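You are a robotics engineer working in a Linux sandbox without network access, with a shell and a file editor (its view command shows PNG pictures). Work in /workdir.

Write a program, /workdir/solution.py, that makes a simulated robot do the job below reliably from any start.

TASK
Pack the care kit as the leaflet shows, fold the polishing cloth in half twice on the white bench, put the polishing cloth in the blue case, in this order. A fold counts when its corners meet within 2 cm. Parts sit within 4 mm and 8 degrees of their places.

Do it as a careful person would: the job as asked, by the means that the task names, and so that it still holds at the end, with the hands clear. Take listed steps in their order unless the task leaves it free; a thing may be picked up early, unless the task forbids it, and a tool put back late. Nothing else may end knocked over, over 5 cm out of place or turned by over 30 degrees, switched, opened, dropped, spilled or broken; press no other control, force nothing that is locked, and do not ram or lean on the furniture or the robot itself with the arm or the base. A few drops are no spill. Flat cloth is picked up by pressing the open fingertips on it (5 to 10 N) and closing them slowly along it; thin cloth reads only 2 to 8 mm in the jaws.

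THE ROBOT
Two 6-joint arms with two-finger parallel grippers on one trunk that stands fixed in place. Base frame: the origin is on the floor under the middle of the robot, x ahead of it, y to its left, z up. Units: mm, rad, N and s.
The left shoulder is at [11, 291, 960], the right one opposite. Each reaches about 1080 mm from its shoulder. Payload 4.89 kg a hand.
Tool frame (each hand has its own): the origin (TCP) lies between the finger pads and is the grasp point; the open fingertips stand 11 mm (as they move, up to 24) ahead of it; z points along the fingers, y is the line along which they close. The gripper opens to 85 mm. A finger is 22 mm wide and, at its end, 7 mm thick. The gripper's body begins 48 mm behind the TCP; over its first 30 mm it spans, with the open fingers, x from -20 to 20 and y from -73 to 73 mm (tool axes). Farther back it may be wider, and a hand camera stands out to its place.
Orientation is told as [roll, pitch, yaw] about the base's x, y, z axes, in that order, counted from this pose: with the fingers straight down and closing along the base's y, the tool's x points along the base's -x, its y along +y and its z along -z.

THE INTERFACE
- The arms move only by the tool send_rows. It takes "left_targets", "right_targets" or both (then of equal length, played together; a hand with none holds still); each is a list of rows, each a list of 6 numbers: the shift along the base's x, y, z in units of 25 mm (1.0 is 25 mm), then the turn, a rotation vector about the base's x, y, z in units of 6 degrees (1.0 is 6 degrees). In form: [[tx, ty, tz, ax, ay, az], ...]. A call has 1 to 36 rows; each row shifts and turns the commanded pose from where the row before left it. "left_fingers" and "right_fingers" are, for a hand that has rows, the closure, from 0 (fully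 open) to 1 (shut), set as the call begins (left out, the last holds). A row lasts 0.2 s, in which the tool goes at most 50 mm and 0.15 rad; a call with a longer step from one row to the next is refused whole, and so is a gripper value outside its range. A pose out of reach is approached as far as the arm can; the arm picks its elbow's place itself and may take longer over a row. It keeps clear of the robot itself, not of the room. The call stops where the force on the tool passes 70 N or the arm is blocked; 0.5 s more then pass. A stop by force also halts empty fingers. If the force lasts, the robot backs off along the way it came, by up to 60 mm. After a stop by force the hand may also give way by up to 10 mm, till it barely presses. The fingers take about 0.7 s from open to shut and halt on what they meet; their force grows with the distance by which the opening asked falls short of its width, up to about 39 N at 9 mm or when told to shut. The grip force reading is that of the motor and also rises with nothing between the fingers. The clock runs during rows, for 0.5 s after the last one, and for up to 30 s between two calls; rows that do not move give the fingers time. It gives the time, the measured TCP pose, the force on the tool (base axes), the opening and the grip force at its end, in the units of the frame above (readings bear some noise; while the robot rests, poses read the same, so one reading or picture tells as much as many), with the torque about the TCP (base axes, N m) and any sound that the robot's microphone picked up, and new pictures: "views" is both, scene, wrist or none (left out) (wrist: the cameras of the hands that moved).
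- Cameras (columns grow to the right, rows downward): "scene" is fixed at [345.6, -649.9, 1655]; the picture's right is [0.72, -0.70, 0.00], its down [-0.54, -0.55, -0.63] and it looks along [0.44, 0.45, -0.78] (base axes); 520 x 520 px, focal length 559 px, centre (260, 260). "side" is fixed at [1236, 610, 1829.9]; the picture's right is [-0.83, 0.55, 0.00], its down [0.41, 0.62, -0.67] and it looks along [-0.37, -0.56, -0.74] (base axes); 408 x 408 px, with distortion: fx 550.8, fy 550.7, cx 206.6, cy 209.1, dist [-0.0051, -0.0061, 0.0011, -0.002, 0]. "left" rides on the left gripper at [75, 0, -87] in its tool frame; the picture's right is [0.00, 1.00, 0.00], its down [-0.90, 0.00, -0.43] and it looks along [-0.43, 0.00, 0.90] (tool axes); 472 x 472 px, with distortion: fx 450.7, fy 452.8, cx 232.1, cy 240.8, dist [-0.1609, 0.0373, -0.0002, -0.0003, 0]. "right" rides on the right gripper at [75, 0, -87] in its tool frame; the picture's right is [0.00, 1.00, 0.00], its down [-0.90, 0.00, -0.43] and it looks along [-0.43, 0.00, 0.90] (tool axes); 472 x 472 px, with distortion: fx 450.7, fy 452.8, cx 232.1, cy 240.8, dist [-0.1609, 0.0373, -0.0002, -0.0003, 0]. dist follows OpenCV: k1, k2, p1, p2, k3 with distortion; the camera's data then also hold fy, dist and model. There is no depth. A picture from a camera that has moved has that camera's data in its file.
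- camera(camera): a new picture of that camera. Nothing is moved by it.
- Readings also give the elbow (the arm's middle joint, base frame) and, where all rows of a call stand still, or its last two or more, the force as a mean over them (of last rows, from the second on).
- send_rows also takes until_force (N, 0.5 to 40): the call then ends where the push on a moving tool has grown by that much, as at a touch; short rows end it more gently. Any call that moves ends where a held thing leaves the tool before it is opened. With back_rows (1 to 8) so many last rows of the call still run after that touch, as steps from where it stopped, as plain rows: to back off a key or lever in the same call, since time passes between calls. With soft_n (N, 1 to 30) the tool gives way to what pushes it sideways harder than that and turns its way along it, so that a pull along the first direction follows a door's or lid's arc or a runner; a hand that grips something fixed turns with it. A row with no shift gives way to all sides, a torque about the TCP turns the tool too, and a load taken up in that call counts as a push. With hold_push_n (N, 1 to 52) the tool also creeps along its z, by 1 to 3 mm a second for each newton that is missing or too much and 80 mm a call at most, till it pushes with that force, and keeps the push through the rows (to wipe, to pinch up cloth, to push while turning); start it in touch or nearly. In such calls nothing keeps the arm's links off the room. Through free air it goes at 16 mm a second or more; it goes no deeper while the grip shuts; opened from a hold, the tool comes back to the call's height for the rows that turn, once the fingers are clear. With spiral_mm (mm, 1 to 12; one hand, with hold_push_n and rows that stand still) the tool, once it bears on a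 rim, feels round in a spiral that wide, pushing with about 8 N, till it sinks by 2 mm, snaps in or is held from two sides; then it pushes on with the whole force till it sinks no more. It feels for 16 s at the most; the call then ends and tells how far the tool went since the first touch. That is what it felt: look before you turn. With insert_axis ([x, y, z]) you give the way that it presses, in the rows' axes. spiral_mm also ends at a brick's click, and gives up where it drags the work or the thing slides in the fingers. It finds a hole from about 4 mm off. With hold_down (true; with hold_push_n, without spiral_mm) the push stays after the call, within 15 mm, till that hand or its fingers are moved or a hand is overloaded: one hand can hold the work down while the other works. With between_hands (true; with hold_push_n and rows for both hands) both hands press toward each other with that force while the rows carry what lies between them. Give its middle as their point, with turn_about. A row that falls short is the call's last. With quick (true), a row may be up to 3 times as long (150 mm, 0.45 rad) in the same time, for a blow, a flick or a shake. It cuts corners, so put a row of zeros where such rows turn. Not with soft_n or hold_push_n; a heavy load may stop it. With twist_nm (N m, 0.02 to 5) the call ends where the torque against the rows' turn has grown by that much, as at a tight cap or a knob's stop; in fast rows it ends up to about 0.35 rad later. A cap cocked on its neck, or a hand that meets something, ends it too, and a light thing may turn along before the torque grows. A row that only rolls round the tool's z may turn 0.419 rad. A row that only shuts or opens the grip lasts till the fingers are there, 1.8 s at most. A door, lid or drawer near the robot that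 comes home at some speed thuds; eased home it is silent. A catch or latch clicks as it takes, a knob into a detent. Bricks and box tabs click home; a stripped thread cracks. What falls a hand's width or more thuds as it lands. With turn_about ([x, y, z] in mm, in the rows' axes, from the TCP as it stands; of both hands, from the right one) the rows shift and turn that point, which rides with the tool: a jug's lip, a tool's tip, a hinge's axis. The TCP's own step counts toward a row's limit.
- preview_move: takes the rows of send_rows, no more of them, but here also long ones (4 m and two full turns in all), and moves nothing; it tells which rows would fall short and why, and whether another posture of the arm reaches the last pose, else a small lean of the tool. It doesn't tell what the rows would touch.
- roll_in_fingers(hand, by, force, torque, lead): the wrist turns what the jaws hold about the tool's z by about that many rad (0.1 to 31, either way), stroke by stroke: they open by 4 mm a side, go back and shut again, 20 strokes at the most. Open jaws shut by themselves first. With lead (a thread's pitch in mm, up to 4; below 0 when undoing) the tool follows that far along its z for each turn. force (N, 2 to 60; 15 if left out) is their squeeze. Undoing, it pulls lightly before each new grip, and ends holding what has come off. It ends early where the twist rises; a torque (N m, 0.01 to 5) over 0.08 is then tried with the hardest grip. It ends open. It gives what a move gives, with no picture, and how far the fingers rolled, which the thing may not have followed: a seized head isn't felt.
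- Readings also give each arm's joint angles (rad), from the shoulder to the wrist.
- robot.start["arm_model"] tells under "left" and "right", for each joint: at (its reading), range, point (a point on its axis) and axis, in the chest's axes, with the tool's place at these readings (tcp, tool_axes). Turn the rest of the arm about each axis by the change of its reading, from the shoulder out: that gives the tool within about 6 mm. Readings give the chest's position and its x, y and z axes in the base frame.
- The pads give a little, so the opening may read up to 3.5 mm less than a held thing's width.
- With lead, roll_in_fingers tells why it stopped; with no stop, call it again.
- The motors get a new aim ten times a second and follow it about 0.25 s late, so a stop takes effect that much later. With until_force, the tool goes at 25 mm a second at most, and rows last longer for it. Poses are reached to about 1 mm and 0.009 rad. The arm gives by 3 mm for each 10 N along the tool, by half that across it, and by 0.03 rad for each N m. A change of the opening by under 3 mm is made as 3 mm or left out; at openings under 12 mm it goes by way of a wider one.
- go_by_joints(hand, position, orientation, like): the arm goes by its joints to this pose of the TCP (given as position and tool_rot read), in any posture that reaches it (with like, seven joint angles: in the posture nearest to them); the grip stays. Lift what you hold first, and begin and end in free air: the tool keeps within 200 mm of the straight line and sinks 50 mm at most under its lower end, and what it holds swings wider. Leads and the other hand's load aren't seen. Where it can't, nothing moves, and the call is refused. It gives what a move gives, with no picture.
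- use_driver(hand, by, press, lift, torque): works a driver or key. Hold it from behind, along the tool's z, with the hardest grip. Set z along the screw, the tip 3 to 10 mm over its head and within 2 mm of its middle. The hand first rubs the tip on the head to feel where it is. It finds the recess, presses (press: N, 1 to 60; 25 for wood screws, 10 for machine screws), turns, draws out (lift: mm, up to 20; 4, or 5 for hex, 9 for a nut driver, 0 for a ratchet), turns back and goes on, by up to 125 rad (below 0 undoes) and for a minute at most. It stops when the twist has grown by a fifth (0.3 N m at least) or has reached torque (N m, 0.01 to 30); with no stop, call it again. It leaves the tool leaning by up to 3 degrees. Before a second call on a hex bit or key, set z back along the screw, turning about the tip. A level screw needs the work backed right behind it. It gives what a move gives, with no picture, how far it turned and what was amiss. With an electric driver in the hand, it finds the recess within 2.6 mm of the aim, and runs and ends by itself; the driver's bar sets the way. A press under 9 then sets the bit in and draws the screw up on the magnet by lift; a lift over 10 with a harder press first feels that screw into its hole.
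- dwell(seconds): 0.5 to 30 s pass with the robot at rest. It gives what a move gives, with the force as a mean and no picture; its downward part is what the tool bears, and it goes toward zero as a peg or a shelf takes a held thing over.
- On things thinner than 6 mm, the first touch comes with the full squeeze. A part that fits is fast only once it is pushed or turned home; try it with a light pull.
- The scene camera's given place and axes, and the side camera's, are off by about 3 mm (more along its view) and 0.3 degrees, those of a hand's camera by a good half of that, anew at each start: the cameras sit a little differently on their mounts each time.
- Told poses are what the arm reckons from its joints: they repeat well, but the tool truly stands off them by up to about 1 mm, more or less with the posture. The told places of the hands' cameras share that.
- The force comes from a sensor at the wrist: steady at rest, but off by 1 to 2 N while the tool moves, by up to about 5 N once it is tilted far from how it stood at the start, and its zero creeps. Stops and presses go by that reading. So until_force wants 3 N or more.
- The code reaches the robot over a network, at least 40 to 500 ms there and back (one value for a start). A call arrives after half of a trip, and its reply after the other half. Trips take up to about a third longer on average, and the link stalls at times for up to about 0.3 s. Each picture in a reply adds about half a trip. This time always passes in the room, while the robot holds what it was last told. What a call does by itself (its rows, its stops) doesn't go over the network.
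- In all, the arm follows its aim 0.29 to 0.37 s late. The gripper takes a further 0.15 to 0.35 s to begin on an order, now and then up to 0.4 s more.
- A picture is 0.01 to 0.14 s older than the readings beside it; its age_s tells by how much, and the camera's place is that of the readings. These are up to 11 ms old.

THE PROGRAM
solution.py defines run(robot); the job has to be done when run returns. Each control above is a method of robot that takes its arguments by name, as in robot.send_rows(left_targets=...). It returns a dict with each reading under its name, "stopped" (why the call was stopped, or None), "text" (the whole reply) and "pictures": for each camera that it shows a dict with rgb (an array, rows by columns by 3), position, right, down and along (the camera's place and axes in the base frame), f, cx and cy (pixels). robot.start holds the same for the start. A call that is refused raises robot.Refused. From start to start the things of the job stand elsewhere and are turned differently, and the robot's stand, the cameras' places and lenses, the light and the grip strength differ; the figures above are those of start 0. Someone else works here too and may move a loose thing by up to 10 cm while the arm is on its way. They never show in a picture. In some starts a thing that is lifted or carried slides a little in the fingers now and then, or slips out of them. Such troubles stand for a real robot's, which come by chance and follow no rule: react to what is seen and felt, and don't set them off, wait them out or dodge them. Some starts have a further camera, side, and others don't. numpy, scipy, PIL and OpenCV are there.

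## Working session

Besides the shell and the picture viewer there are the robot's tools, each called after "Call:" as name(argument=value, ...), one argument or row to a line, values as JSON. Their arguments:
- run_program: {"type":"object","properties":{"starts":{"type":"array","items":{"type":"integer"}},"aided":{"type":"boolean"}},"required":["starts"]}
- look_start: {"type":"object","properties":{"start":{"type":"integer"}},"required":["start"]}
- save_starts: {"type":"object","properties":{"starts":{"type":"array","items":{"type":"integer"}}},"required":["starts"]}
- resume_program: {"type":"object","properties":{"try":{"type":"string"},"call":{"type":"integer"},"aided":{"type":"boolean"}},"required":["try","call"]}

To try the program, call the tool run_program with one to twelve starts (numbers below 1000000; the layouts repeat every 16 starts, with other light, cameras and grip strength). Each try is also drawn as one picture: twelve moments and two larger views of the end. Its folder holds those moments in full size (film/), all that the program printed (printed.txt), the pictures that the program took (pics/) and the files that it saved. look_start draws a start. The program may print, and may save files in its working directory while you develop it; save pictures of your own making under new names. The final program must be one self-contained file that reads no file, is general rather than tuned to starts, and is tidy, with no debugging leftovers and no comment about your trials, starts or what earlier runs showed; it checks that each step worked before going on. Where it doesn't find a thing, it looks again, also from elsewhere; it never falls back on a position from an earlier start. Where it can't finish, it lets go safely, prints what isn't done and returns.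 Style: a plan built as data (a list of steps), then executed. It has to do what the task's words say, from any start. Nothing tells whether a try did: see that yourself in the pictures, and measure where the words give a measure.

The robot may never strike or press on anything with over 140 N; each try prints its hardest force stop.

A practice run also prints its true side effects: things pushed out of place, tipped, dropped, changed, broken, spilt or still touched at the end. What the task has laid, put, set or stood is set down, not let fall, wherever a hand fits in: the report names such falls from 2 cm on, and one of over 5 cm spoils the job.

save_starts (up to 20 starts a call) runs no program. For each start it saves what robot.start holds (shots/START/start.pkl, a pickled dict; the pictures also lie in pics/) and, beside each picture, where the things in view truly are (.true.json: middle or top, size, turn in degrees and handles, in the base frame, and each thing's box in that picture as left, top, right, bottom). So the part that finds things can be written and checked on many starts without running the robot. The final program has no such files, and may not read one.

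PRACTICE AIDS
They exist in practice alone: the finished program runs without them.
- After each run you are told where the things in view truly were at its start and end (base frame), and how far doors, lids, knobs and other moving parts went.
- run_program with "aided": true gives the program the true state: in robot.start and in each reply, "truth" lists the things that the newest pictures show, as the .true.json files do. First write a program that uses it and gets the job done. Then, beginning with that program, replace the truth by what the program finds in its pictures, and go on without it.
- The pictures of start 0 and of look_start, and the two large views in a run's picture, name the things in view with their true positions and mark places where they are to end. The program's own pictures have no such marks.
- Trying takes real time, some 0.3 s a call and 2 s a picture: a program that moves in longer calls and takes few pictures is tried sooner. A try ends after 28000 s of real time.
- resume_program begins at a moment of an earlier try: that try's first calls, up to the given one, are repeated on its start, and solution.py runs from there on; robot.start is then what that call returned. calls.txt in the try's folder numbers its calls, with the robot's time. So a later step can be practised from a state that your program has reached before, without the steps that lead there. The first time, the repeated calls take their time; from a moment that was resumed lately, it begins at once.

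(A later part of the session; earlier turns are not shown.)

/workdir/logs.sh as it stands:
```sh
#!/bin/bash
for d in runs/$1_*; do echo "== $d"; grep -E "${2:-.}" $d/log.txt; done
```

```bash
cd /workdir && cat src/e_cloth.py; cat dev.py x_common.py e12.py e24.py
```

```text
# ---------------------------------------------------------------- seeing the cloth

CLOTH = 342.0
SIDE = {"left": 1, "right": -1}
CLOTH_LOOKOUTS = [[(450, 170, 0.1), (650, 170, 0.1)], [(450, 450, 0.1), (650, 430, 0.1), (520, -60, 0.1)]]


def cloth_patch(views, centre, half, step, level=BENCH + 3):
    """Points of the largest piece of cloth within a square around a place."""
    steps = np.arange(-half, half, step)
    points = grid(centre[0] + steps, centre[1] + steps, level)
    cloth = np.max([mosaic([view], "cloth", points)[0] for view in views], 0) > 0.5
    labels, count = ndimage.label(ndimage.binary_opening(cloth, iterations=2))
    if count == 0:
        return np.zeros((0, 2))
    return points[ndimage.binary_fill_holes(labels == 1 + np.argmax(np.bincount(labels.ravel())[1:]))][:, :2]


@dataclass
class Outline:
    """The cloth from above: its points, one to the square millimetre."""
    points: np.ndarray

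    @property
    def middle(self):
        return self.points.mean(0)

    def frame(self, yaw):
        """Axes along its sides, those nearest to a bearing."""
        box = cv2.boxPoints(cv2.minAreaRect(np.float32(self.points)))
        return Frame(self.middle, yaw + wrap(bearing(box[1] - box[0]) - yaw, math.pi / 2))

    def corner(self, frame, x, y):
        """The outermost place of the layers at the corner on the side that two signs give."""
        local = frame.local(self.points) * [x, y]
        near = np.linalg.norm(local - local[np.argmax(local.sum(1))], axis=1) < 20
        return frame.place(*(local[near].max(0) * [x, y]))

    def is_sheet(self, length, width):
        """Whether it is a rectangle of this size, with its layers within the allowed offset."""
        sides = np.sort(cv2.minAreaRect(np.float32(self.points))[1]) - [width, length]
        dbg('sheet', sides, len(self.points) / length / width)
        return bool(-15 < sides.min() and sides.max() < 28 and len(self.points) > 0.9 * length * width)


def outline(views, centre, half=300.0, level=BENCH + 3):
    points = cloth_patch(views, centre, half, 1.0, level)
    return Outline(points) if len(points) > 500 else None


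def look_down(cell, hand, xy, distance):
    """A picture from nearly straight above, its columns along the bench's edge."""
    return cell.look_at(hand, at(xy, BENCH), distance, cell.edge.yaw - cell.rig.reach[hand].outward(xy), -0.35, MAX_OPENING)


def edge_in(views, guess, depths, alongs):
    """The bench's near edge, searched at these depths from a guess; its x leads onto the bench."""
    step = depths[1] - depths[0]
    points = grid(depths, alongs, BENCH)
    points[..., :2] = guess.place(points[..., 0], points[..., 1])
    pale, seen = mosaic(views, "pale", points)
    bare = seen & (mosaic(views, "cloth", points)[0] < 0.3)
    rise = ndimage.gaussian_filter1d(pale, 4.0, axis=0, order=1) * 10 * ndimage.minimum_filter1d(bare, 25, axis=0)
    found = np.array([(along, depths[0] + step * summit(line[None])[1][0])
                      for along, line in zip(alongs, rise.T) if line.max() > 0.45]).reshape(-1, 2)
    if len(found) < 8:
        return None
    misses = lambda line: line[0] + line[1] * found[:, 0] - found[:, 1]
    line = least_squares(misses, [np.median(found[:, 1]), 0.0], loss="cauchy", f_scale=step).x
    if np.median(np.abs(misses(line))) > 2 * step:
        return None
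    return Frame(guess.place(line[0], 0.0), guess.yaw - math.atan(line[1]))


def find_edge(cell):
    """Finds the bench's near edge from afar, then from close by."""
    for y in (-50.0, -250.0, 100.0):
        cell.edge = Frame(np.array([500.0, 0.0]), 0.0)
        wide = look_down(cell, PACKER, np.array([500.0, y]), 480)
        rough = edge_in([wide], cell.edge, np.arange(-260, 260, 2.0), y + np.arange(-240, 240, 6.0))
        if rough:
            cell.edge = rough
            views = [look_down(cell, PACKER, rough.place(25, along), 280) for along in (-40, 170)]
            cell.edge = edge_in(views, rough, np.arange(-25, 25, 0.6), np.arange(-180, 320, 4.0))
            if cell.edge:
                return
    raise Trouble("the edge of the white bench was not found")


def search_cloth(cell):
    """The cloth's rough outline, from wherever it takes."""
    cell.travel("right", PARKED["right"], tool())
    views = []
    for lookouts in CLOTH_LOOKOUTS:
        for x, y, lean in lookouts:
            cell.travel("left", np.array([x, y, BENCH + 420.0]), tool(0, lean - 0.3), MAX_OPENING)
            views.append(cell.look("left"))
        points = cloth_patch(views, cell.edge.place(250, 150), 600, 3.0)
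        found = outline(views, points.mean(0)) if len(points) else None
        if found and len(found.points) > 0.9 * CLOTH ** 2:
            break
    if not found:
        raise Trouble("the polishing cloth was not found")
    return found


def still_there(views, shape, centre):
    """Whether the pictures show the cloth where an outline has it."""
    steps = np.arange(-300, 300, 4.0)
    points = grid(centre[0] + steps, centre[1] + steps, BENCH + 3)
    cloth, seen = mosaic(views, "cloth", points)
    expected = np.zeros(seen.shape, bool)
    expected[tuple(np.clip((shape.points - centre + 302) // 4, 0, len(steps) - 1).astype(int).T)] = True
    return not ndimage.binary_erosion(seen & (expected != (cloth > 0.5)), iterations=2).sum() > 12


# ---------------------------------------------------------------- handling the cloth

def fingertips(xy, height, axes, opening=0.0):
    """The pose that puts the middle between the fingertips at a height over the bench."""
    return at(xy, BENCH + height) - tip_ahead(opening) * axes[:, 2], axes


def beak(yaw, lean, side, splay=0.0):
    """Tool axes that lean towards a bearing with one finger over the other, the camera on the given side."""
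    return tool(yaw - side * math.pi / 2, lean, yaw) @ turn([0, -splay, 0])


def carry_cloth(cell, poses, keys, step=15.0):
    rig = cell.rig
    if not rig.trace(poses, keys, step):
        dbg('SHORT', rig.reply['stopped'], keys[-1], *[(h, rig.pose(h)[0], p[0]) for h, p in poses(*keys[-1]).items()])
        raise Trouble("the cloth could not be carried along its way")


def rise(cell, hands, first=35.0):
    """Takes hands up from the cloth, slowly at first."""
    rig = cell.rig
    rig.glide({h: (rig.aim[h][0] + first * UP, None) for h in hands}, 8.0)
    rig.glide({h: (at(rig.aim[h][0], TRAVEL + 25), None) for h in hands})


def gather(cell, hands):
    """Presses the open fingertips on flat cloth and closes them slowly along it."""
    rig = cell.rig
    rig.stay(hands, 4, hold_push_n=7.0)
    for opening, rows in ((24, 2), (14, 2), (0, 6)):
        rig.stay(hands, rows, {h: opening for h in hands}, hold_push_n=7.0)
    dbg('gather', *[rig.opening(h) for h in hands])


def pinch_overhang(cell, spots, splay):
    """Takes cloth by its faces where it hangs over the edge, at these places along it. Gives the fingers' lean."""
    rig, edge = cell.rig, cell.edge

    def poses(out, height, opening, lean):
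        """Out and height are those of the lower fingertip."""
        found = {}
        for hand, along in spots.items():
            p, axes = fingertips(edge.place(-out, along), height, beak(edge.yaw, lean, SIDE[hand], splay), opening)
            found[hand] = p + axes[:, 1] * np.sign(axes[2, 1]) * opening / 2, axes
        return found

    for lean in (0.8, 0.72, 0.64, 0.56):
        wide = min(50 / math.sin(lean), MAX_OPENING)
        stages = [poses(0, 150, wide, 0.2), poses(40, 50, wide, lean), poses(38, -32, wide, lean), poses(GAP, -32, wide, lean)]
        if rig.reaches(stages):
            break
    dbg('lean', lean)
    for stage, step in zip(stages + [poses(GAP, 7, wide, lean)], (45, 45, 25, 10, 8)):
        if not rig.glide(stage, step, {h: wide for h in spots}):
            dbg('hem', rig.reply['stopped'], [(rig.pose(h)[0], stage[h][0]) for h in spots])
            raise Trouble("the edge of the bench is out of reach")
    dbg('raised', *[rig.force(h) for h in spots])
    for opening in (56, 40, 24, 10):
        rig.glide(poses(GAP - 1, 7, opening, lean), openings={h: opening for h in spots})
    rig.stay(spots, 1, {h: 0 for h in spots})
    dbg('faces', *[rig.opening(h) for h in spots])
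    return lean


def slip_out(cell, hands, yaw):
    """Raises the upper of two leaning fingers and draws both back, so that the end that they held lies down."""
    rig = cell.rig
    upward = {h: rig.aim[h][1][:, 1] * np.sign(rig.aim[h][1][2, 1]) for h in hands}
    rig.glide({h: (rig.aim[h][0] + 11 * upward[h], None) for h in hands}, 4.0, {h: 26 for h in hands})
    rig.glide({h: (rig.aim[h][0] + at(-32 * heading(yaw), 4), None) for h in hands}, 6.0)
    rise(cell, hands)


def fold_once(cell):
    """Lifts the cloth by its middle line, so that it hangs in half, and lays it with one end over the edge."""
    rig, edge = cell.rig, cell.edge

    def bar(x, y, yaw, half, height):
        return {h: fingertips(edge.place(x, y) + SIDE[h] * half * heading(edge.yaw + yaw), height, tool(edge.yaw + yaw))
                for h in HANDS}

    shape = search_cloth(cell)
    for _ in range(4):
        frame = shape.frame(edge.yaw)
        views = [look_down(cell, h, frame.place(0, SIDE[h] * CLOTH / 2), 440) for h in HANDS]
        shape = outline(views, shape.middle) or search_cloth(cell)
        if not shape.is_sheet(CLOTH, CLOTH):
            continue
        frame = shape.frame(edge.yaw)
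        left, right = (edge.local(np.mean([outline([view], shape.middle).corner(frame, x, y) for x in (1, -1)], 0))
                       for view, y in zip(views, (1, -1)))
        dbg('mid err', *[edge.place(*m) - (lambda C: (C[i] + C[j])[:2] / 2)(corners(rig.robot.camera(camera='scene'))) for m, i, j in ((left, 0, 3), (right, 1, 2))])
        half = CLOTH / 2 - 14
        start = (*(left + right) / 2, bearing(left - right), half)
        rig.glide(bar(*start, 130), openings={h: 38 for h in HANDS})
        if still_there([cell.look(h) for h in HANDS], shape, shape.middle):
            break
        dbg('moved?')
    else:
        raise Trouble("the polishing cloth does not lie flat")
    rig.glide(bar(*start, 30))
    rig.glide(bar(*start, 2), 10.0)
    gather(cell, HANDS)

    def laying(y, skew):
        return [(half - OVER + skew * share, y + back, TWIST, half - 2, height) for share, back, height in
                ((1, 215, 184), (1, 205, 166), (1, 155, 136), (1, 80, 70), (0.8, 20, 25), (0.5, 5, 8), (0, 0, 6))]

    def slack(keys):
        return min(rig.reach[h].slack(*pose) for key in keys for h, pose in bar(*key).items())

    keys = max((laying(y, skew) for skew in SKEWS for y in (10, 35, 60, 85, 110)), key=lambda keys: min(slack(keys), 12))
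    dbg('lay', keys[0], slack(keys))
    carry_cloth(cell, bar, [(*start, 2), (*start, 20), (*start[:3], half - 2, 184)] + keys)
    rig.stay(HANDS, 4, {h: 22 for h in HANDS})
    rise(cell, HANDS)
    cell.travel("left", PARKED["left"], tool())
    middle = keys[-1][1] + CLOTH / 4
    views = [look_down(cell, "right", edge.place(depth, middle), distance) for depth, distance in ((200, 360), (10, 280))]
    C3(rig, 'fold1', False)
    strip = outline(views, edge.place(140, middle))
    if not (strip and strip.is_sheet(CLOTH, CLOTH / 2)):
        raise Trouble("the first fold is not even")
    cell.cloth = outline(views[1:], edge.place(0, middle), 130, BENCH - 2)


def fold_again(cell):
    """Lifts the strip by its overhanging end, lays the other end at the edge and brings the held end onto it."""
    rig, edge = cell.rig, cell.edge
    ends = {h: edge.local(cell.cloth.corner(edge, -1, SIDE[h])) for h in HANDS}
    dbg('ends', ends)
    spots = {h: ends[h][1] - SIDE[h] * 22 for h in HANDS}
    half, y = (spots["left"] - spots["right"]) / 2, (spots["left"] + spots["right"]) / 2

    def bar(x, height, lean=0.0, along=y, yaw=0.0):
        return {h: fingertips(edge.place(x, along) + SIDE[h] * half * heading(edge.yaw + yaw + math.pi / 2), height,
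                              beak(edge.yaw + yaw, lean, SIDE[h], 0.12)) for h in HANDS}

    rig.glide({h: (p + [0, SIDE[h] * 60, 0], axes) for h, (p, axes) in bar(0, 220, 0.1).items()})
    lean = pinch_overhang(cell, spots, 0.12)
    carry_cloth(cell, bar, [(1 - GAP, 7, lean), (0, 40, 0.6), (60, 200, 0.2)])
    outward = next((tilt for tilt in (0.0, 0.1, 0.2, 0.3) if all(rig.reach[h].slack(*pose) > 4 for h, pose in bar(PULL, LOW, tilt).items())), 0.4)
    dbg('outward', outward)
    for pull in (PULL, PULL - 10, PULL - 20):
        carry_cloth(cell, bar, [(60, 200, 0.2), (70, 300, 0), (50, 335, 0), (25, 346, 0), (-28, 346, 0)])
        rig.robot.dwell(seconds=1.5)
        carry_cloth(cell, bar, [(-28, 346, 0), (-28, 308, 0), (40, 300, 0), (160, 205, 0), (pull - 40, LOW, outward)])
        carry_cloth(cell, bar, [(pull - 40, LOW, outward), (pull, LOW, outward)], 4.0)
        carry_cloth(cell, bar, [(pull, LOW, outward), (140, 125, 0), (75, 90, 0), (40, 75, 0)])
        free = {}
        for hand in HANDS:
            seen = outline([cell.look(hand)], edge.place(-40, y + SIDE[hand] * (half + 10)), 80)
            if seen is None:
                raise Trouble("the free end of the cloth is not where it was laid")
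            free[hand] = edge.local(seen.corner(edge, -1, SIDE[hand]))
        dbg('free', pull, free); C3(rig, 'laid', False)
        if free["left"][0] + free["right"][0] < -26:
            break
        carry_cloth(cell, bar, [(40, 75, 0), (60, 200, 0.2)])
    yaw = np.clip(bearing(free["left"] - free["right"]) - bearing(ends["left"] - ends["right"]), -0.14, 0.14)
    goal = Frame(free["left"], yaw).place(*([1 - GAP, y] - ends["left"] + BIAS))
    dbg('goal', goal, yaw)
    carry_cloth(cell, bar, [(40, 75, 0, y, 0), (goal[0] + 18, 40, 0.8, goal[1], yaw), (goal[0], 14, 0.8, goal[1], yaw)], 8.0)
    slip_out(cell, HANDS, edge.yaw + yaw)
    cell.travel("left", PARKED["left"], tool())
    middle = edge.place(goal[0] + 65, goal[1])
    cell.cloth = outline([look_down(cell, "right", middle, 320)], middle, 200)
    keep(rig.reply['pictures']['right']['rgb'][::-1, ::-1], 'fold2'); C3(rig, 'FOLD2', False)
    if not (cell.cloth and cell.cloth.is_sheet(CLOTH / 2, CLOTH / 2)):
        raise Trouble("the second fold is not even")


def stow_cloth(cell):
    """Takes the folded cloth by the middle of its open end and lays it on the free floor of the case."""
    rig, edge = cell.rig, cell.edge
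    local = edge.local(cell.cloth.points)
    middle = local[:, 1].mean()
    overhang = -local[np.abs(local[:, 1] - middle) < 12, 0].min()
    dbg('overhang', overhang, middle)
    lean = pinch_overhang(cell, {PACKER: middle}, 0.0); look(cell, PACKER, 'nip')

    def held(x, y, height, yaw, lean):
        return {PACKER: fingertips((x, y), height, beak(yaw, lean, SIDE[PACKER]))}

    def laying(yaw):
        """The cloth comes to lie from the fingers towards this bearing."""
        floor = Frame(cell.case.place(0, -31), yaw)
        return [(*floor.place(x, 0), height, yaw, lean) for x, height, lean in
                ((96, 255, 0.15), (96, 168, 0.15), (88, 150, 0.15), (60, 134, 0), (1, 86, 0), (-34, 52, 0.3), (-62, 28, 0.7), (-70, 18, 0.8))]

    lifting = [(*edge.place(x, middle), height, edge.yaw, tilt) for x, height, tilt in
               ((1 - GAP, 7, lean), (0, 40, 0.6), (50, 120, 0.3), (90, 170, 0.2), (100, 255, 0.15))]
    slack = lambda keys: min(rig.reach[PACKER].slack(*held(*key)[PACKER]) for key in keys)
    keys = max((laying(wrap(cell.case.yaw + k * math.pi)) for k in (0, 1)), key=lambda keys: min(slack(keys), 20) - abs(keys[0][3]))
    dbg('keys', keys[0], slack(keys))
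    carry_cloth(cell, held, lifting); C3(rig, 'up'); zoom(cell, at(lifting[-1], 910), 'up', half=200)
    rig.glide(held(*keys[0]), 20.0)
    rig.robot.dwell(seconds=1.0)
    carry_cloth(cell, held, keys, 9.0); C3(rig, 'in')
    slip_out(cell, [PACKER], keys[0][3])
    look_down(cell, PACKER, cell.case.place(0, -31), 340)
    keep(rig.reply['pictures']['right']['rgb'][::-1, ::-1], 'case'); C3(rig, 'CASE', False)
import pickle, json
def truth(reply):
    return {t['name']: t for t in reply.get('truth', [])}
def show(rig, tag='', hands=HANDS):
    r = rig.reply
    print(tag, 't=%.1f' % r['time_s'], r['stopped'] or '', *[f"{h[0]}: p{r[h+'_position']} err{np.round(rig.pose(h)[0]-rig.aim[h][0],1).tolist()} rerr{np.round(turn_between(rig.aim[h][1],rig.pose(h)[1]),3).tolist()} F{r[h+'_force']} w{r[h+'_gripper_width']} g{r[h+'_gripper_force']}" for h in hands])
SHOTS = []
def dump(cols=4, name='sheet.png'):
    ims = SHOTS + [SHOTS[0] * 0] * (-len(SHOTS) % cols)
    cv2.imwrite(name, np.vstack([np.hstack(ims[i:i + cols]) for i in range(0, len(ims), cols)])[:, :, ::-1])
def corners(r):
    c = truth(r).get('polishing cloth')
    return None if c is None else np.array(c['own_corners'])
ARM_MODEL = {'left': {'at': [0.36495, 0.47368, 0.0, 1.31144, 1.7853, 1.5708, 0.3646], 'range': [[-2.96706, 2.96706], [-1.65806, 1.95477], [0.0, 0.0], [0.03491, 2.86234], [-1.15192, 4.76475], [-2.96706, 2.96706], [-3.05433, 3.05433]], 'point': [[60.0, 420.0, 0.0], [10.7, 291.1, 0.0], [10.7, 291.1, 0.0], [238.6, 344.3, 378.2], [596.4, 207.5, 294.8], [551.1, 88.9, 294.8], [644.5, 53.2, 194.9]], 'axis': [[0.0, 0.0, -1.0], [0.3569, 0.9341, 0.0], [0.0, 0.0, 0.0], [0.3569, 0.9341, 0.0], [-0.3569, -0.9341, 0.0], [0.9341, -0.3569, 0.0001], [-0.0001, 0.0, 1.0]], 'slides': [False, False, False, False, False,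 False, False], 'tcp': [644.5, 53.2, 52.8], 'tool_axes': [[-1.0, 0.0004, -0.0001], [0.0004, 1.0, 0.0], [0.0001, 0.0, -1.0]]}, 'right': {'at': [-0.33249, -0.18797, 0.0, 2.15967, 1.97135, 1.57132, -0.33301], 'range': [[-2.96706, 2.96706], [-1.65806, 1.95477], [0.0, 0.0], [0.03491, 2.86234], [-1.15192, 4.76475], [-2.96706, 2.96706], [-3.05433, 3.05433]], 'point': [[60.0, -420.0, 0.0], [105.1, -289.6, 0.0], [105.1, -289.6, 0.0], [-12.8, -387.5, 417.5], [328.4, -505.3, 264.6], [369.8, -385.2, 264.6], [464.3, -417.9, 164.5]], 'axis': [[0.0, 0.0, 1.0], [0.3265, 0.9452, 0.0], [0.0, 0.0, 0.0], [0.3265, 0.9452, 0.0], [-0.3265, -0.9452, 0.0], [-0.9452, 0.3265, 0.0003], [-0.0004, -0.0005, -1.0]], 'slides': [False, False, False, False, False, False, False], 'tcp': [464.3, -418.0, 22.5], 'tool_axes': [[-1.0, -0.0004, 0.0004], [-0.0004, 1.0, -0.0005], [-0.0004, -0.0005, -1.0]]}}

def resumed(robot):
    if 'arm_model' not in robot.start: robot.start['arm_model'] = ARM_MODEL
    if 'chest position' not in robot.start:
        keep = dict(robot.start); robot.start.update(robot.dwell(seconds=0.5))
    return Rig(robot)
np.set_printoptions(precision=2, suppress=True, linewidth=200)
LOG = []
def fmt(x):
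    if isinstance(x, (float, np.floating)): return '%.2f' % x if abs(x) < 10 else '%.1f' % x
    if isinstance(x, (np.ndarray, tuple, list)): return '[' + ' '.join(fmt(y) for y in x) + ']'
    if isinstance(x, dict): return '{' + ' '.join(f'{k}:{fmt(v)}' for k, v in x.items()) + '}'
    return str(x)
def dbg(*a):
    LOG.append(' '.join(fmt(x) for x in a))
    open('log.txt', 'a').write(LOG[-1] + '\n')
def dev_truth(cell, part):
    dbg('   truth', str(truth(cell.rig.robot.camera(camera='scene')).get(part.name)))
HELD = []
def dev_held(cell, part, grip, view):
    t = truth(cell.rig.reply).get(part.name)
    if t:
        held = grip.part_at(cell.rig.pose(PACKER))
        dbg('   truly held off', np.array(t['centre']) - held.foot - held.axes[:, 2] * t['size'][2] / 2, 'tilt', t['tilt'])
    HELD.append((part.name, cell.rig.reply['pictures'][PACKER], cell.white[PACKER], cell.mount[PACKER], cell.rig.pose(PACKER), cell.rig.opening(PACKER), grip.foot, grip.axes, t))
    pickle.dump(HELD, open('held.pkl', 'wb'))
def C3(rig, tag, fresh=True):
    r = rig.robot.camera(camera='scene') if fresh else rig.reply
    c = corners(r)
    if c is None: dbg(tag, None); return
    rel = (c[1:] - c[0]).astype(int).tolist(); T = truth(r)['polishing cloth']
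    dbg(tag, str(c[0].astype(int).tolist()), str(rel).replace(' ', ''), 'd01 %.0f d23 %.0f d03 %.0f d12 %.0f ALL %.0f open %.2f top %d' % (dist(c[0], c[1]), dist(c[2], c[3]), dist(c[0], c[3]), dist(c[1], c[2]), max(dist(a, b) for a in c for b in c), T['lies_open'], T['top_z'])); return c
def keep(im, tag):
    im = cv2.resize(np.ascontiguousarray(im), (472, 472)); cv2.putText(im, tag, (5, 465), 0, 0.8, (255, 255, 0), 2); SHOTS.append(im); dump(4)
def look(cell, h, tag=''):
    v = cell.look(h); keep(cell.rig.reply['pictures'][h]['rgb'][::-1, ::-1], tag); return v
def zoom(cell, p, tag, cam='scene', half=260):
    pic = cell.rig.robot.camera(camera=cam)['pictures'][cam]; v = View(pic)
    u, w = v.project(np.array(p, float)); s = half * v.scale(np.array(p, float))
    M = np.array([[236 / s, 0, 236 - u * 236 / s], [0, 236 / s, 236 - w * 236 / s]])
    keep(cv2.warpAffine(pic['rgb'], M, (472, 472), flags=cv2.INTER_CUBIC), tag)
def top(cell, h, xy, tag, d=400):
    v = cell.look_at(h, at(xy, BENCH), d, 0, -0.25, 85); keep(cell.rig.reply['pictures'][h]['rgb'][::-1, ::-1], tag); C3(cell.rig, tag, False); return v
S = {'left': 1, 'right': -1}
def tips(xy, z, R, ahead=24): return at(xy, BENCH + z) - ahead * R[:, 2], R
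def play(rig, poses, keys, step=15):
    paths = {}
    for a, b in zip(keys, keys[1:]):
        a, b = np.array(a, float), np.array(b, float)
        A, B = poses(*a), poses(*b)
        n = max(1, math.ceil(max(max(dist(A[h][0], B[h][0]) / step, np.linalg.norm(turn_between(A[h][1], B[h][1])) / 0.1) for h in A)))
        for k in range(1, n + 1):
            for h, pose in poses(*(a + (b - a) * k / n)).items(): paths.setdefault(h, []).append(pose)
    if not rig.send(paths):
        dbg('SHORT', rig.reply['stopped'], keys[-1], *[(h, rig.pose(h)[0], paths[h][-1][0]) for h in paths]); raise Trouble('short')
def bar(x, y, phi, W, z):
    return {h: tips(np.array([x, y]) + S[h] * W * heading(phi), z, tool(phi + (np.pi if h == 'left' else 0))) for h in HANDS}
def flat(p, s, d):
    R = tool(0, np.pi / 2 - p); x = np.cos(s) * R[:, 0] + np.sin(s) * np.array([0, d, 0])
    return np.c_[x, np.cross(R[:, 2], x), R[:, 2]]
import traceback
def run(robot):
    try: trial(robot)
    except Exception as e: dbg('TROUBLE', str(e) if isinstance(e, Trouble) else traceback.format_exc()[-400:].replace('\n', ' | '))
q = np.pi / 2
def preview(rig, paths):
    call = {}
    for h, poses in paths.items():
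        rows = []; was = rig.aim[h]
        for p, R in poses:
            rows.append([float(v) for v in (*((p - was[0]) / 25), *(np.degrees(turn_between(was[1], R)) / 6))]); was = (p, R)
        call[h + '_targets'] = rows
    r = rig.robot.preview_move(**call); return r['text'] if 'text' in r else r
def bar1(x, y, phi, W, z):
    return {h: tips(np.array([x, y]) + S[h] * W * heading(phi), z, tool(phi)) for h in HANDS}
def side_tool(h, lean, splay=0.12, cam=1):
    R = tool(-S[h] * q * cam, lean, 0.0)
    return R @ turn([0, -splay * cam, 0])
def OFF(rig, tag):
    c = corners(rig.robot.camera(camera='scene'))
    dbg(tag, 'c0-c3', str((c[0] - c[3]).astype(int)), 'c1-c2', str((c[1] - c[2]).astype(int)), 'c1', str(c[1].astype(int))); return c
def run(robot):
    cell = Cell(robot)
    cell.rig.move('left', PARKED['left'], tool())
    try:
        survey(cell, KIT); calibrate(cell)
        for part in KIT: pack(cell, part)
    except Trouble as e:
        print('TROUBLE', e)
    cell.travel(PACKER, PARKED[PACKER], tool())
import os, re
def trial(robot):
    global SKEWS, BIAS, OVER, PULL, LOW, GAP, TWIST
    resumed(robot); cell = Cell(robot); rig = cell.rig
    rig.glide({h: (PARKED[h], tool()) for h in HANDS})
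    r = robot.camera(camera='scene'); T0 = truth(r); edge = T0['white bench']['top'][0] - 357
    cc = T0['care case']; cell.case = Case(np.array(cc['centre'][:2]), np.radians(cc['yaw']))
    n = int(re.search(r'start(\d+)', os.getcwd()).group(1))
    PULL, LOW, GAP, TWIST, OVER = {16: (282, 90, 4, 0.04, 5), 18: (288, 90, 4, 0.04, 5), 20: (276, 90, 4, 0.04, 7), 22: (292, 60, 4, 0.04, 7), 23: (286, 60, 4, 0.03, 7), 26: (298, 60, 4, 0.05, 5), 28: (282, 90, 5, 0.04, 6),
        32: (294, 90, 4, 0.04, 6), 34: (304, 60, 4, 0.04, 6), 36: (282, 90, 3, 0.02, 8)}[n]
    SKEWS = (60, 45, 30, 15, 0); BIAS = np.array([-1, -2]); dbg('variant', PULL, LOW, GAP, TWIST, OVER)
    find_edge(cell); fold_once(cell); fold_again(cell); stow_cloth(cell)
```

View /workdir/start0/pics/000_scene.png

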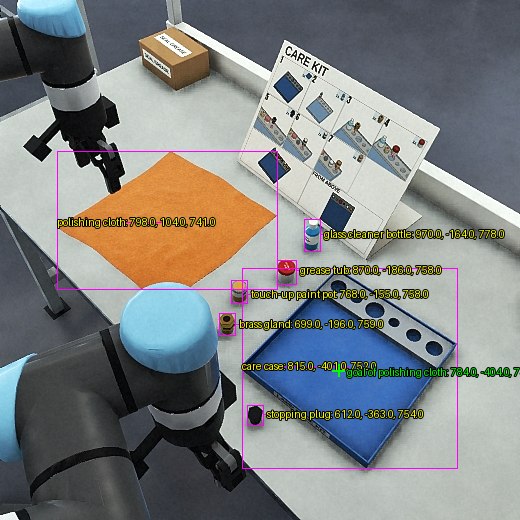

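```bash
cd /workdir && cat chk.py last.sh; ./logs.sh 033 "gather|sheet|lean|^lay|keys" | head -40; ls runs | tr '\n' ' ' | cut -c1-1500; ls shots | tr '\n' ' '
```

```text
import sys,re,glob,json
for d in sorted(glob.glob(f'runs/{sys.argv[1]}_start*')):
    print('==',d,open(d+'/printed.txt').read()[-300:].strip())
    part=''
    for l in open(d+'/log.txt'):
        l=l.rstrip(); w=l.split(); nums=[float(x) for x in re.findall(r'-?\d+\.\d+',l)]
        show=True
        if w[0] in('pre','at'): show=max(map(abs,nums[:3]))>1.5 or nums[3]<0.6
        elif w[0]=='width': show=abs(nums[0])>0.8
        elif w[0]=='held': show=max(map(abs,nums[:3]))>1.3 or nums[3]<0.5
        elif w[0]=='truly': show=max(map(abs,nums[:3]))>1.6 or int(w[-1])>2
        elif w[0]=='hole': show=max(map(abs,nums[:2]))>1 or nums[2]<0.4
        elif w[0]=='down': show=abs(nums[0])>1
        elif w[0]=='seated': show=max(map(abs,nums[:3]))>1.5 or nums[3]<0.45
        elif w[0] in('glass','brass','grease','stopping','drying','touch-up'): part=w[0]; show=nums[3]<0.6 or 'None' in l or nums[5]>0.3
        if show: print('  ',part,l[:420])
#!/bin/bash
d=$(ls -d runs/*_start${1:-*} | tail -1); cp $d/${2:-sheet.png} v/a.png; echo $d
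== runs/033_start16
sheet [11.7 13.2] 1.00
gather 4.80 2.80
lay [197.0 275 0.04 155.0 184] 16.8
sheet [7.16 19.0] 1.02
lean 0.80
sheet [8.00 10.0] 1.04
lean 0.80
keys [792.5 -499.3 255 -1.48 0.15] 106.8
== runs/033_start18
sheet [10.2 13.7] 1.00
gather 2.70 2.30
lay [212.0 225 0.04 155.0 184] 79.8
sheet [4.37 13.5] 0.99
lean 0.72
sheet [5.84 7.49] 1.02
lean 0.80
keys [722.5 -483.3 255 -1.66 0.15] 119.1
== runs/033_start20
sheet [2.63 18.2] 0.98
gather 3.00 4.20
lay [195.0 250 0.04 155.0 184] 12.4
sheet [5.45 15.7] 1.00
lean 0.80
sheet [10.0 13.0] 1.05
lean 0.80
keys [847.3 -391.0 255 0.40 0.15] 110.5
== runs/033_start22
sheet [8.62 17.4] 1.00
gather 2.30 2.30
lay [195.0 250 0.04 155.0 184] 12.7
sheet [6.78 16.4] 1.01
lean 0.80
sheet [9.00 10.0] 1.05
lean 0.80
keys [816.3 -522.0 255 -0.40 0.15] 135.1
== runs/033_start23
sheet [6.09 15.7] 0.99
gather 2.80 2.00
lay [210.0 225 0.03 155.0 184] 82.5
002_start0 002_start1 003_start16 003_start17 003_start18 003_start19 004_start20 004_start21 004_start22 004_start23 004_start24 004_start25 004_start26 004_start27 004_start28 004_start29 004_start30 004_start31 005_start3 006_start4 007_start4 008_start3 009_start4 010_start4 011_start4 012_start3 013_start16 013_start17 013_start19 013_start21 013_start23 013_start26 014_start16 014_start19 015_start16 015_start19 016_start17 016_start18 016_start20 016_start21 016_start22 016_start23 016_start24 016_start25 016_start26 016_start28 017_start20 018_start16 018_start18 018_start20 018_start22 018_start23 018_start26 019_start16 019_start18 019_start20 019_start22 019_start23 019_start26 020_start16 020_start18 020_start22 020_start23 021_start16 021_start18 021_start22 021_start23 022_start16 022_start18 022_start22 022_start23 023_start16 023_start18 023_start22 023_start23 024_start16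 024_start18 024_start20 024_start22 024_start23 025_start16 025_start18 025_start20 025_start22 025_start23 025_start26 025_start28 026_start16 026_start18 026_start20 027_start16 027_start18 027_start20 027_start22 027_start23 027_start26 028_start16 029_start18 030_start16 030_start18 030_start20 030_start22 030_start23 030_start26 030_start28 031_start16 031_start18 031_start20 031_start22 031_start23 031_start26 031_start28 032_start16 032_start18 032_start20 032_start22 032_start23 032_start26 032_start28 033_start16 033_start18 033_start20 033_start22 033_start23 033_start26 033_start2
0 1 10 11 12 13 14 15 2 3 4 5 6 7 8 9 
```

```bash
cd /workdir && for d in runs/016_start17 runs/015_start19; do echo $d; ls $d; cat $d/printed.txt | head -60 | cut -c1-170; done; python3 chk.py 016 | head -30
```

```text
runs/016_start17
calls.txt
film
film.png
held.pkl
log.txt
pics
printed.txt
solution.py
runs/015_start19
calls.txt
film
film.png
held.pkl
log.txt
pics
printed.txt
solution.py
== runs/016_start17 
   grease pre [-3.54, 15.73, 0.0] 0.00 29.00
   drying drying capsule [491.89, -86.75, 740.0] 0.59 [0.52, 0.0, 44.0]
   drying seated [0.33, 0.13, 0.0] 0.17 0.00
== runs/016_start18 
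   grease down 1.50 True [-0.4, 0.1, 0.8]
   drying seated [-0.25, 0.15, 0.0] 0.29 0.00
== runs/016_start20 
   drying seated [-1.12, 0.68, 0.0] 0.25 0.00
== runs/016_start21 
   brass pre [0.92, -15.93, 0.0] 0.00 25.34
   drying seated [-1.06, 0.28, 0.0] 0.22 0.00
== runs/016_start22 
   drying seated [-0.31, -0.21, 0.0] 0.23 0.00
== runs/016_start23 
   brass pre [6.67, 16.17, 0.0] 0.00 -23.84
   drying seated [-0.5, -0.28, 0.0] 0.28 0.00
== runs/016_start24 
   glass glass cleaner bottle [964.74, -80.27, 740.0] 0.85 [0.26, 0.36, 48.0]
   glass at [1.6, 0.67, 0.0] 0.71 [0.57, 0.94, -0.01]
   brass down 13.60 True [-0.1, 0.0, 0.2]
   brass spiral -0.20 time_s: 113.7
   brass left_position: [400.1, 450.3, 1049.5]
   brass left_tool_rot: [0.0, 0.0, 0.0]
   brass left_force: [-0.2, 0.1, -0.1]
   brass left_mean force: [-0.03, -0.11, -0.09]
   brass left_moment: [-0.01, -0.03, 0.01]
   brass left_gripper_width: 85.2
   brass left_gripper_force: 0.0
   brass left_joint angles: [-0.492, -0.422, 0.0, 2.136, 1.716, 1.571, -0.492]
```

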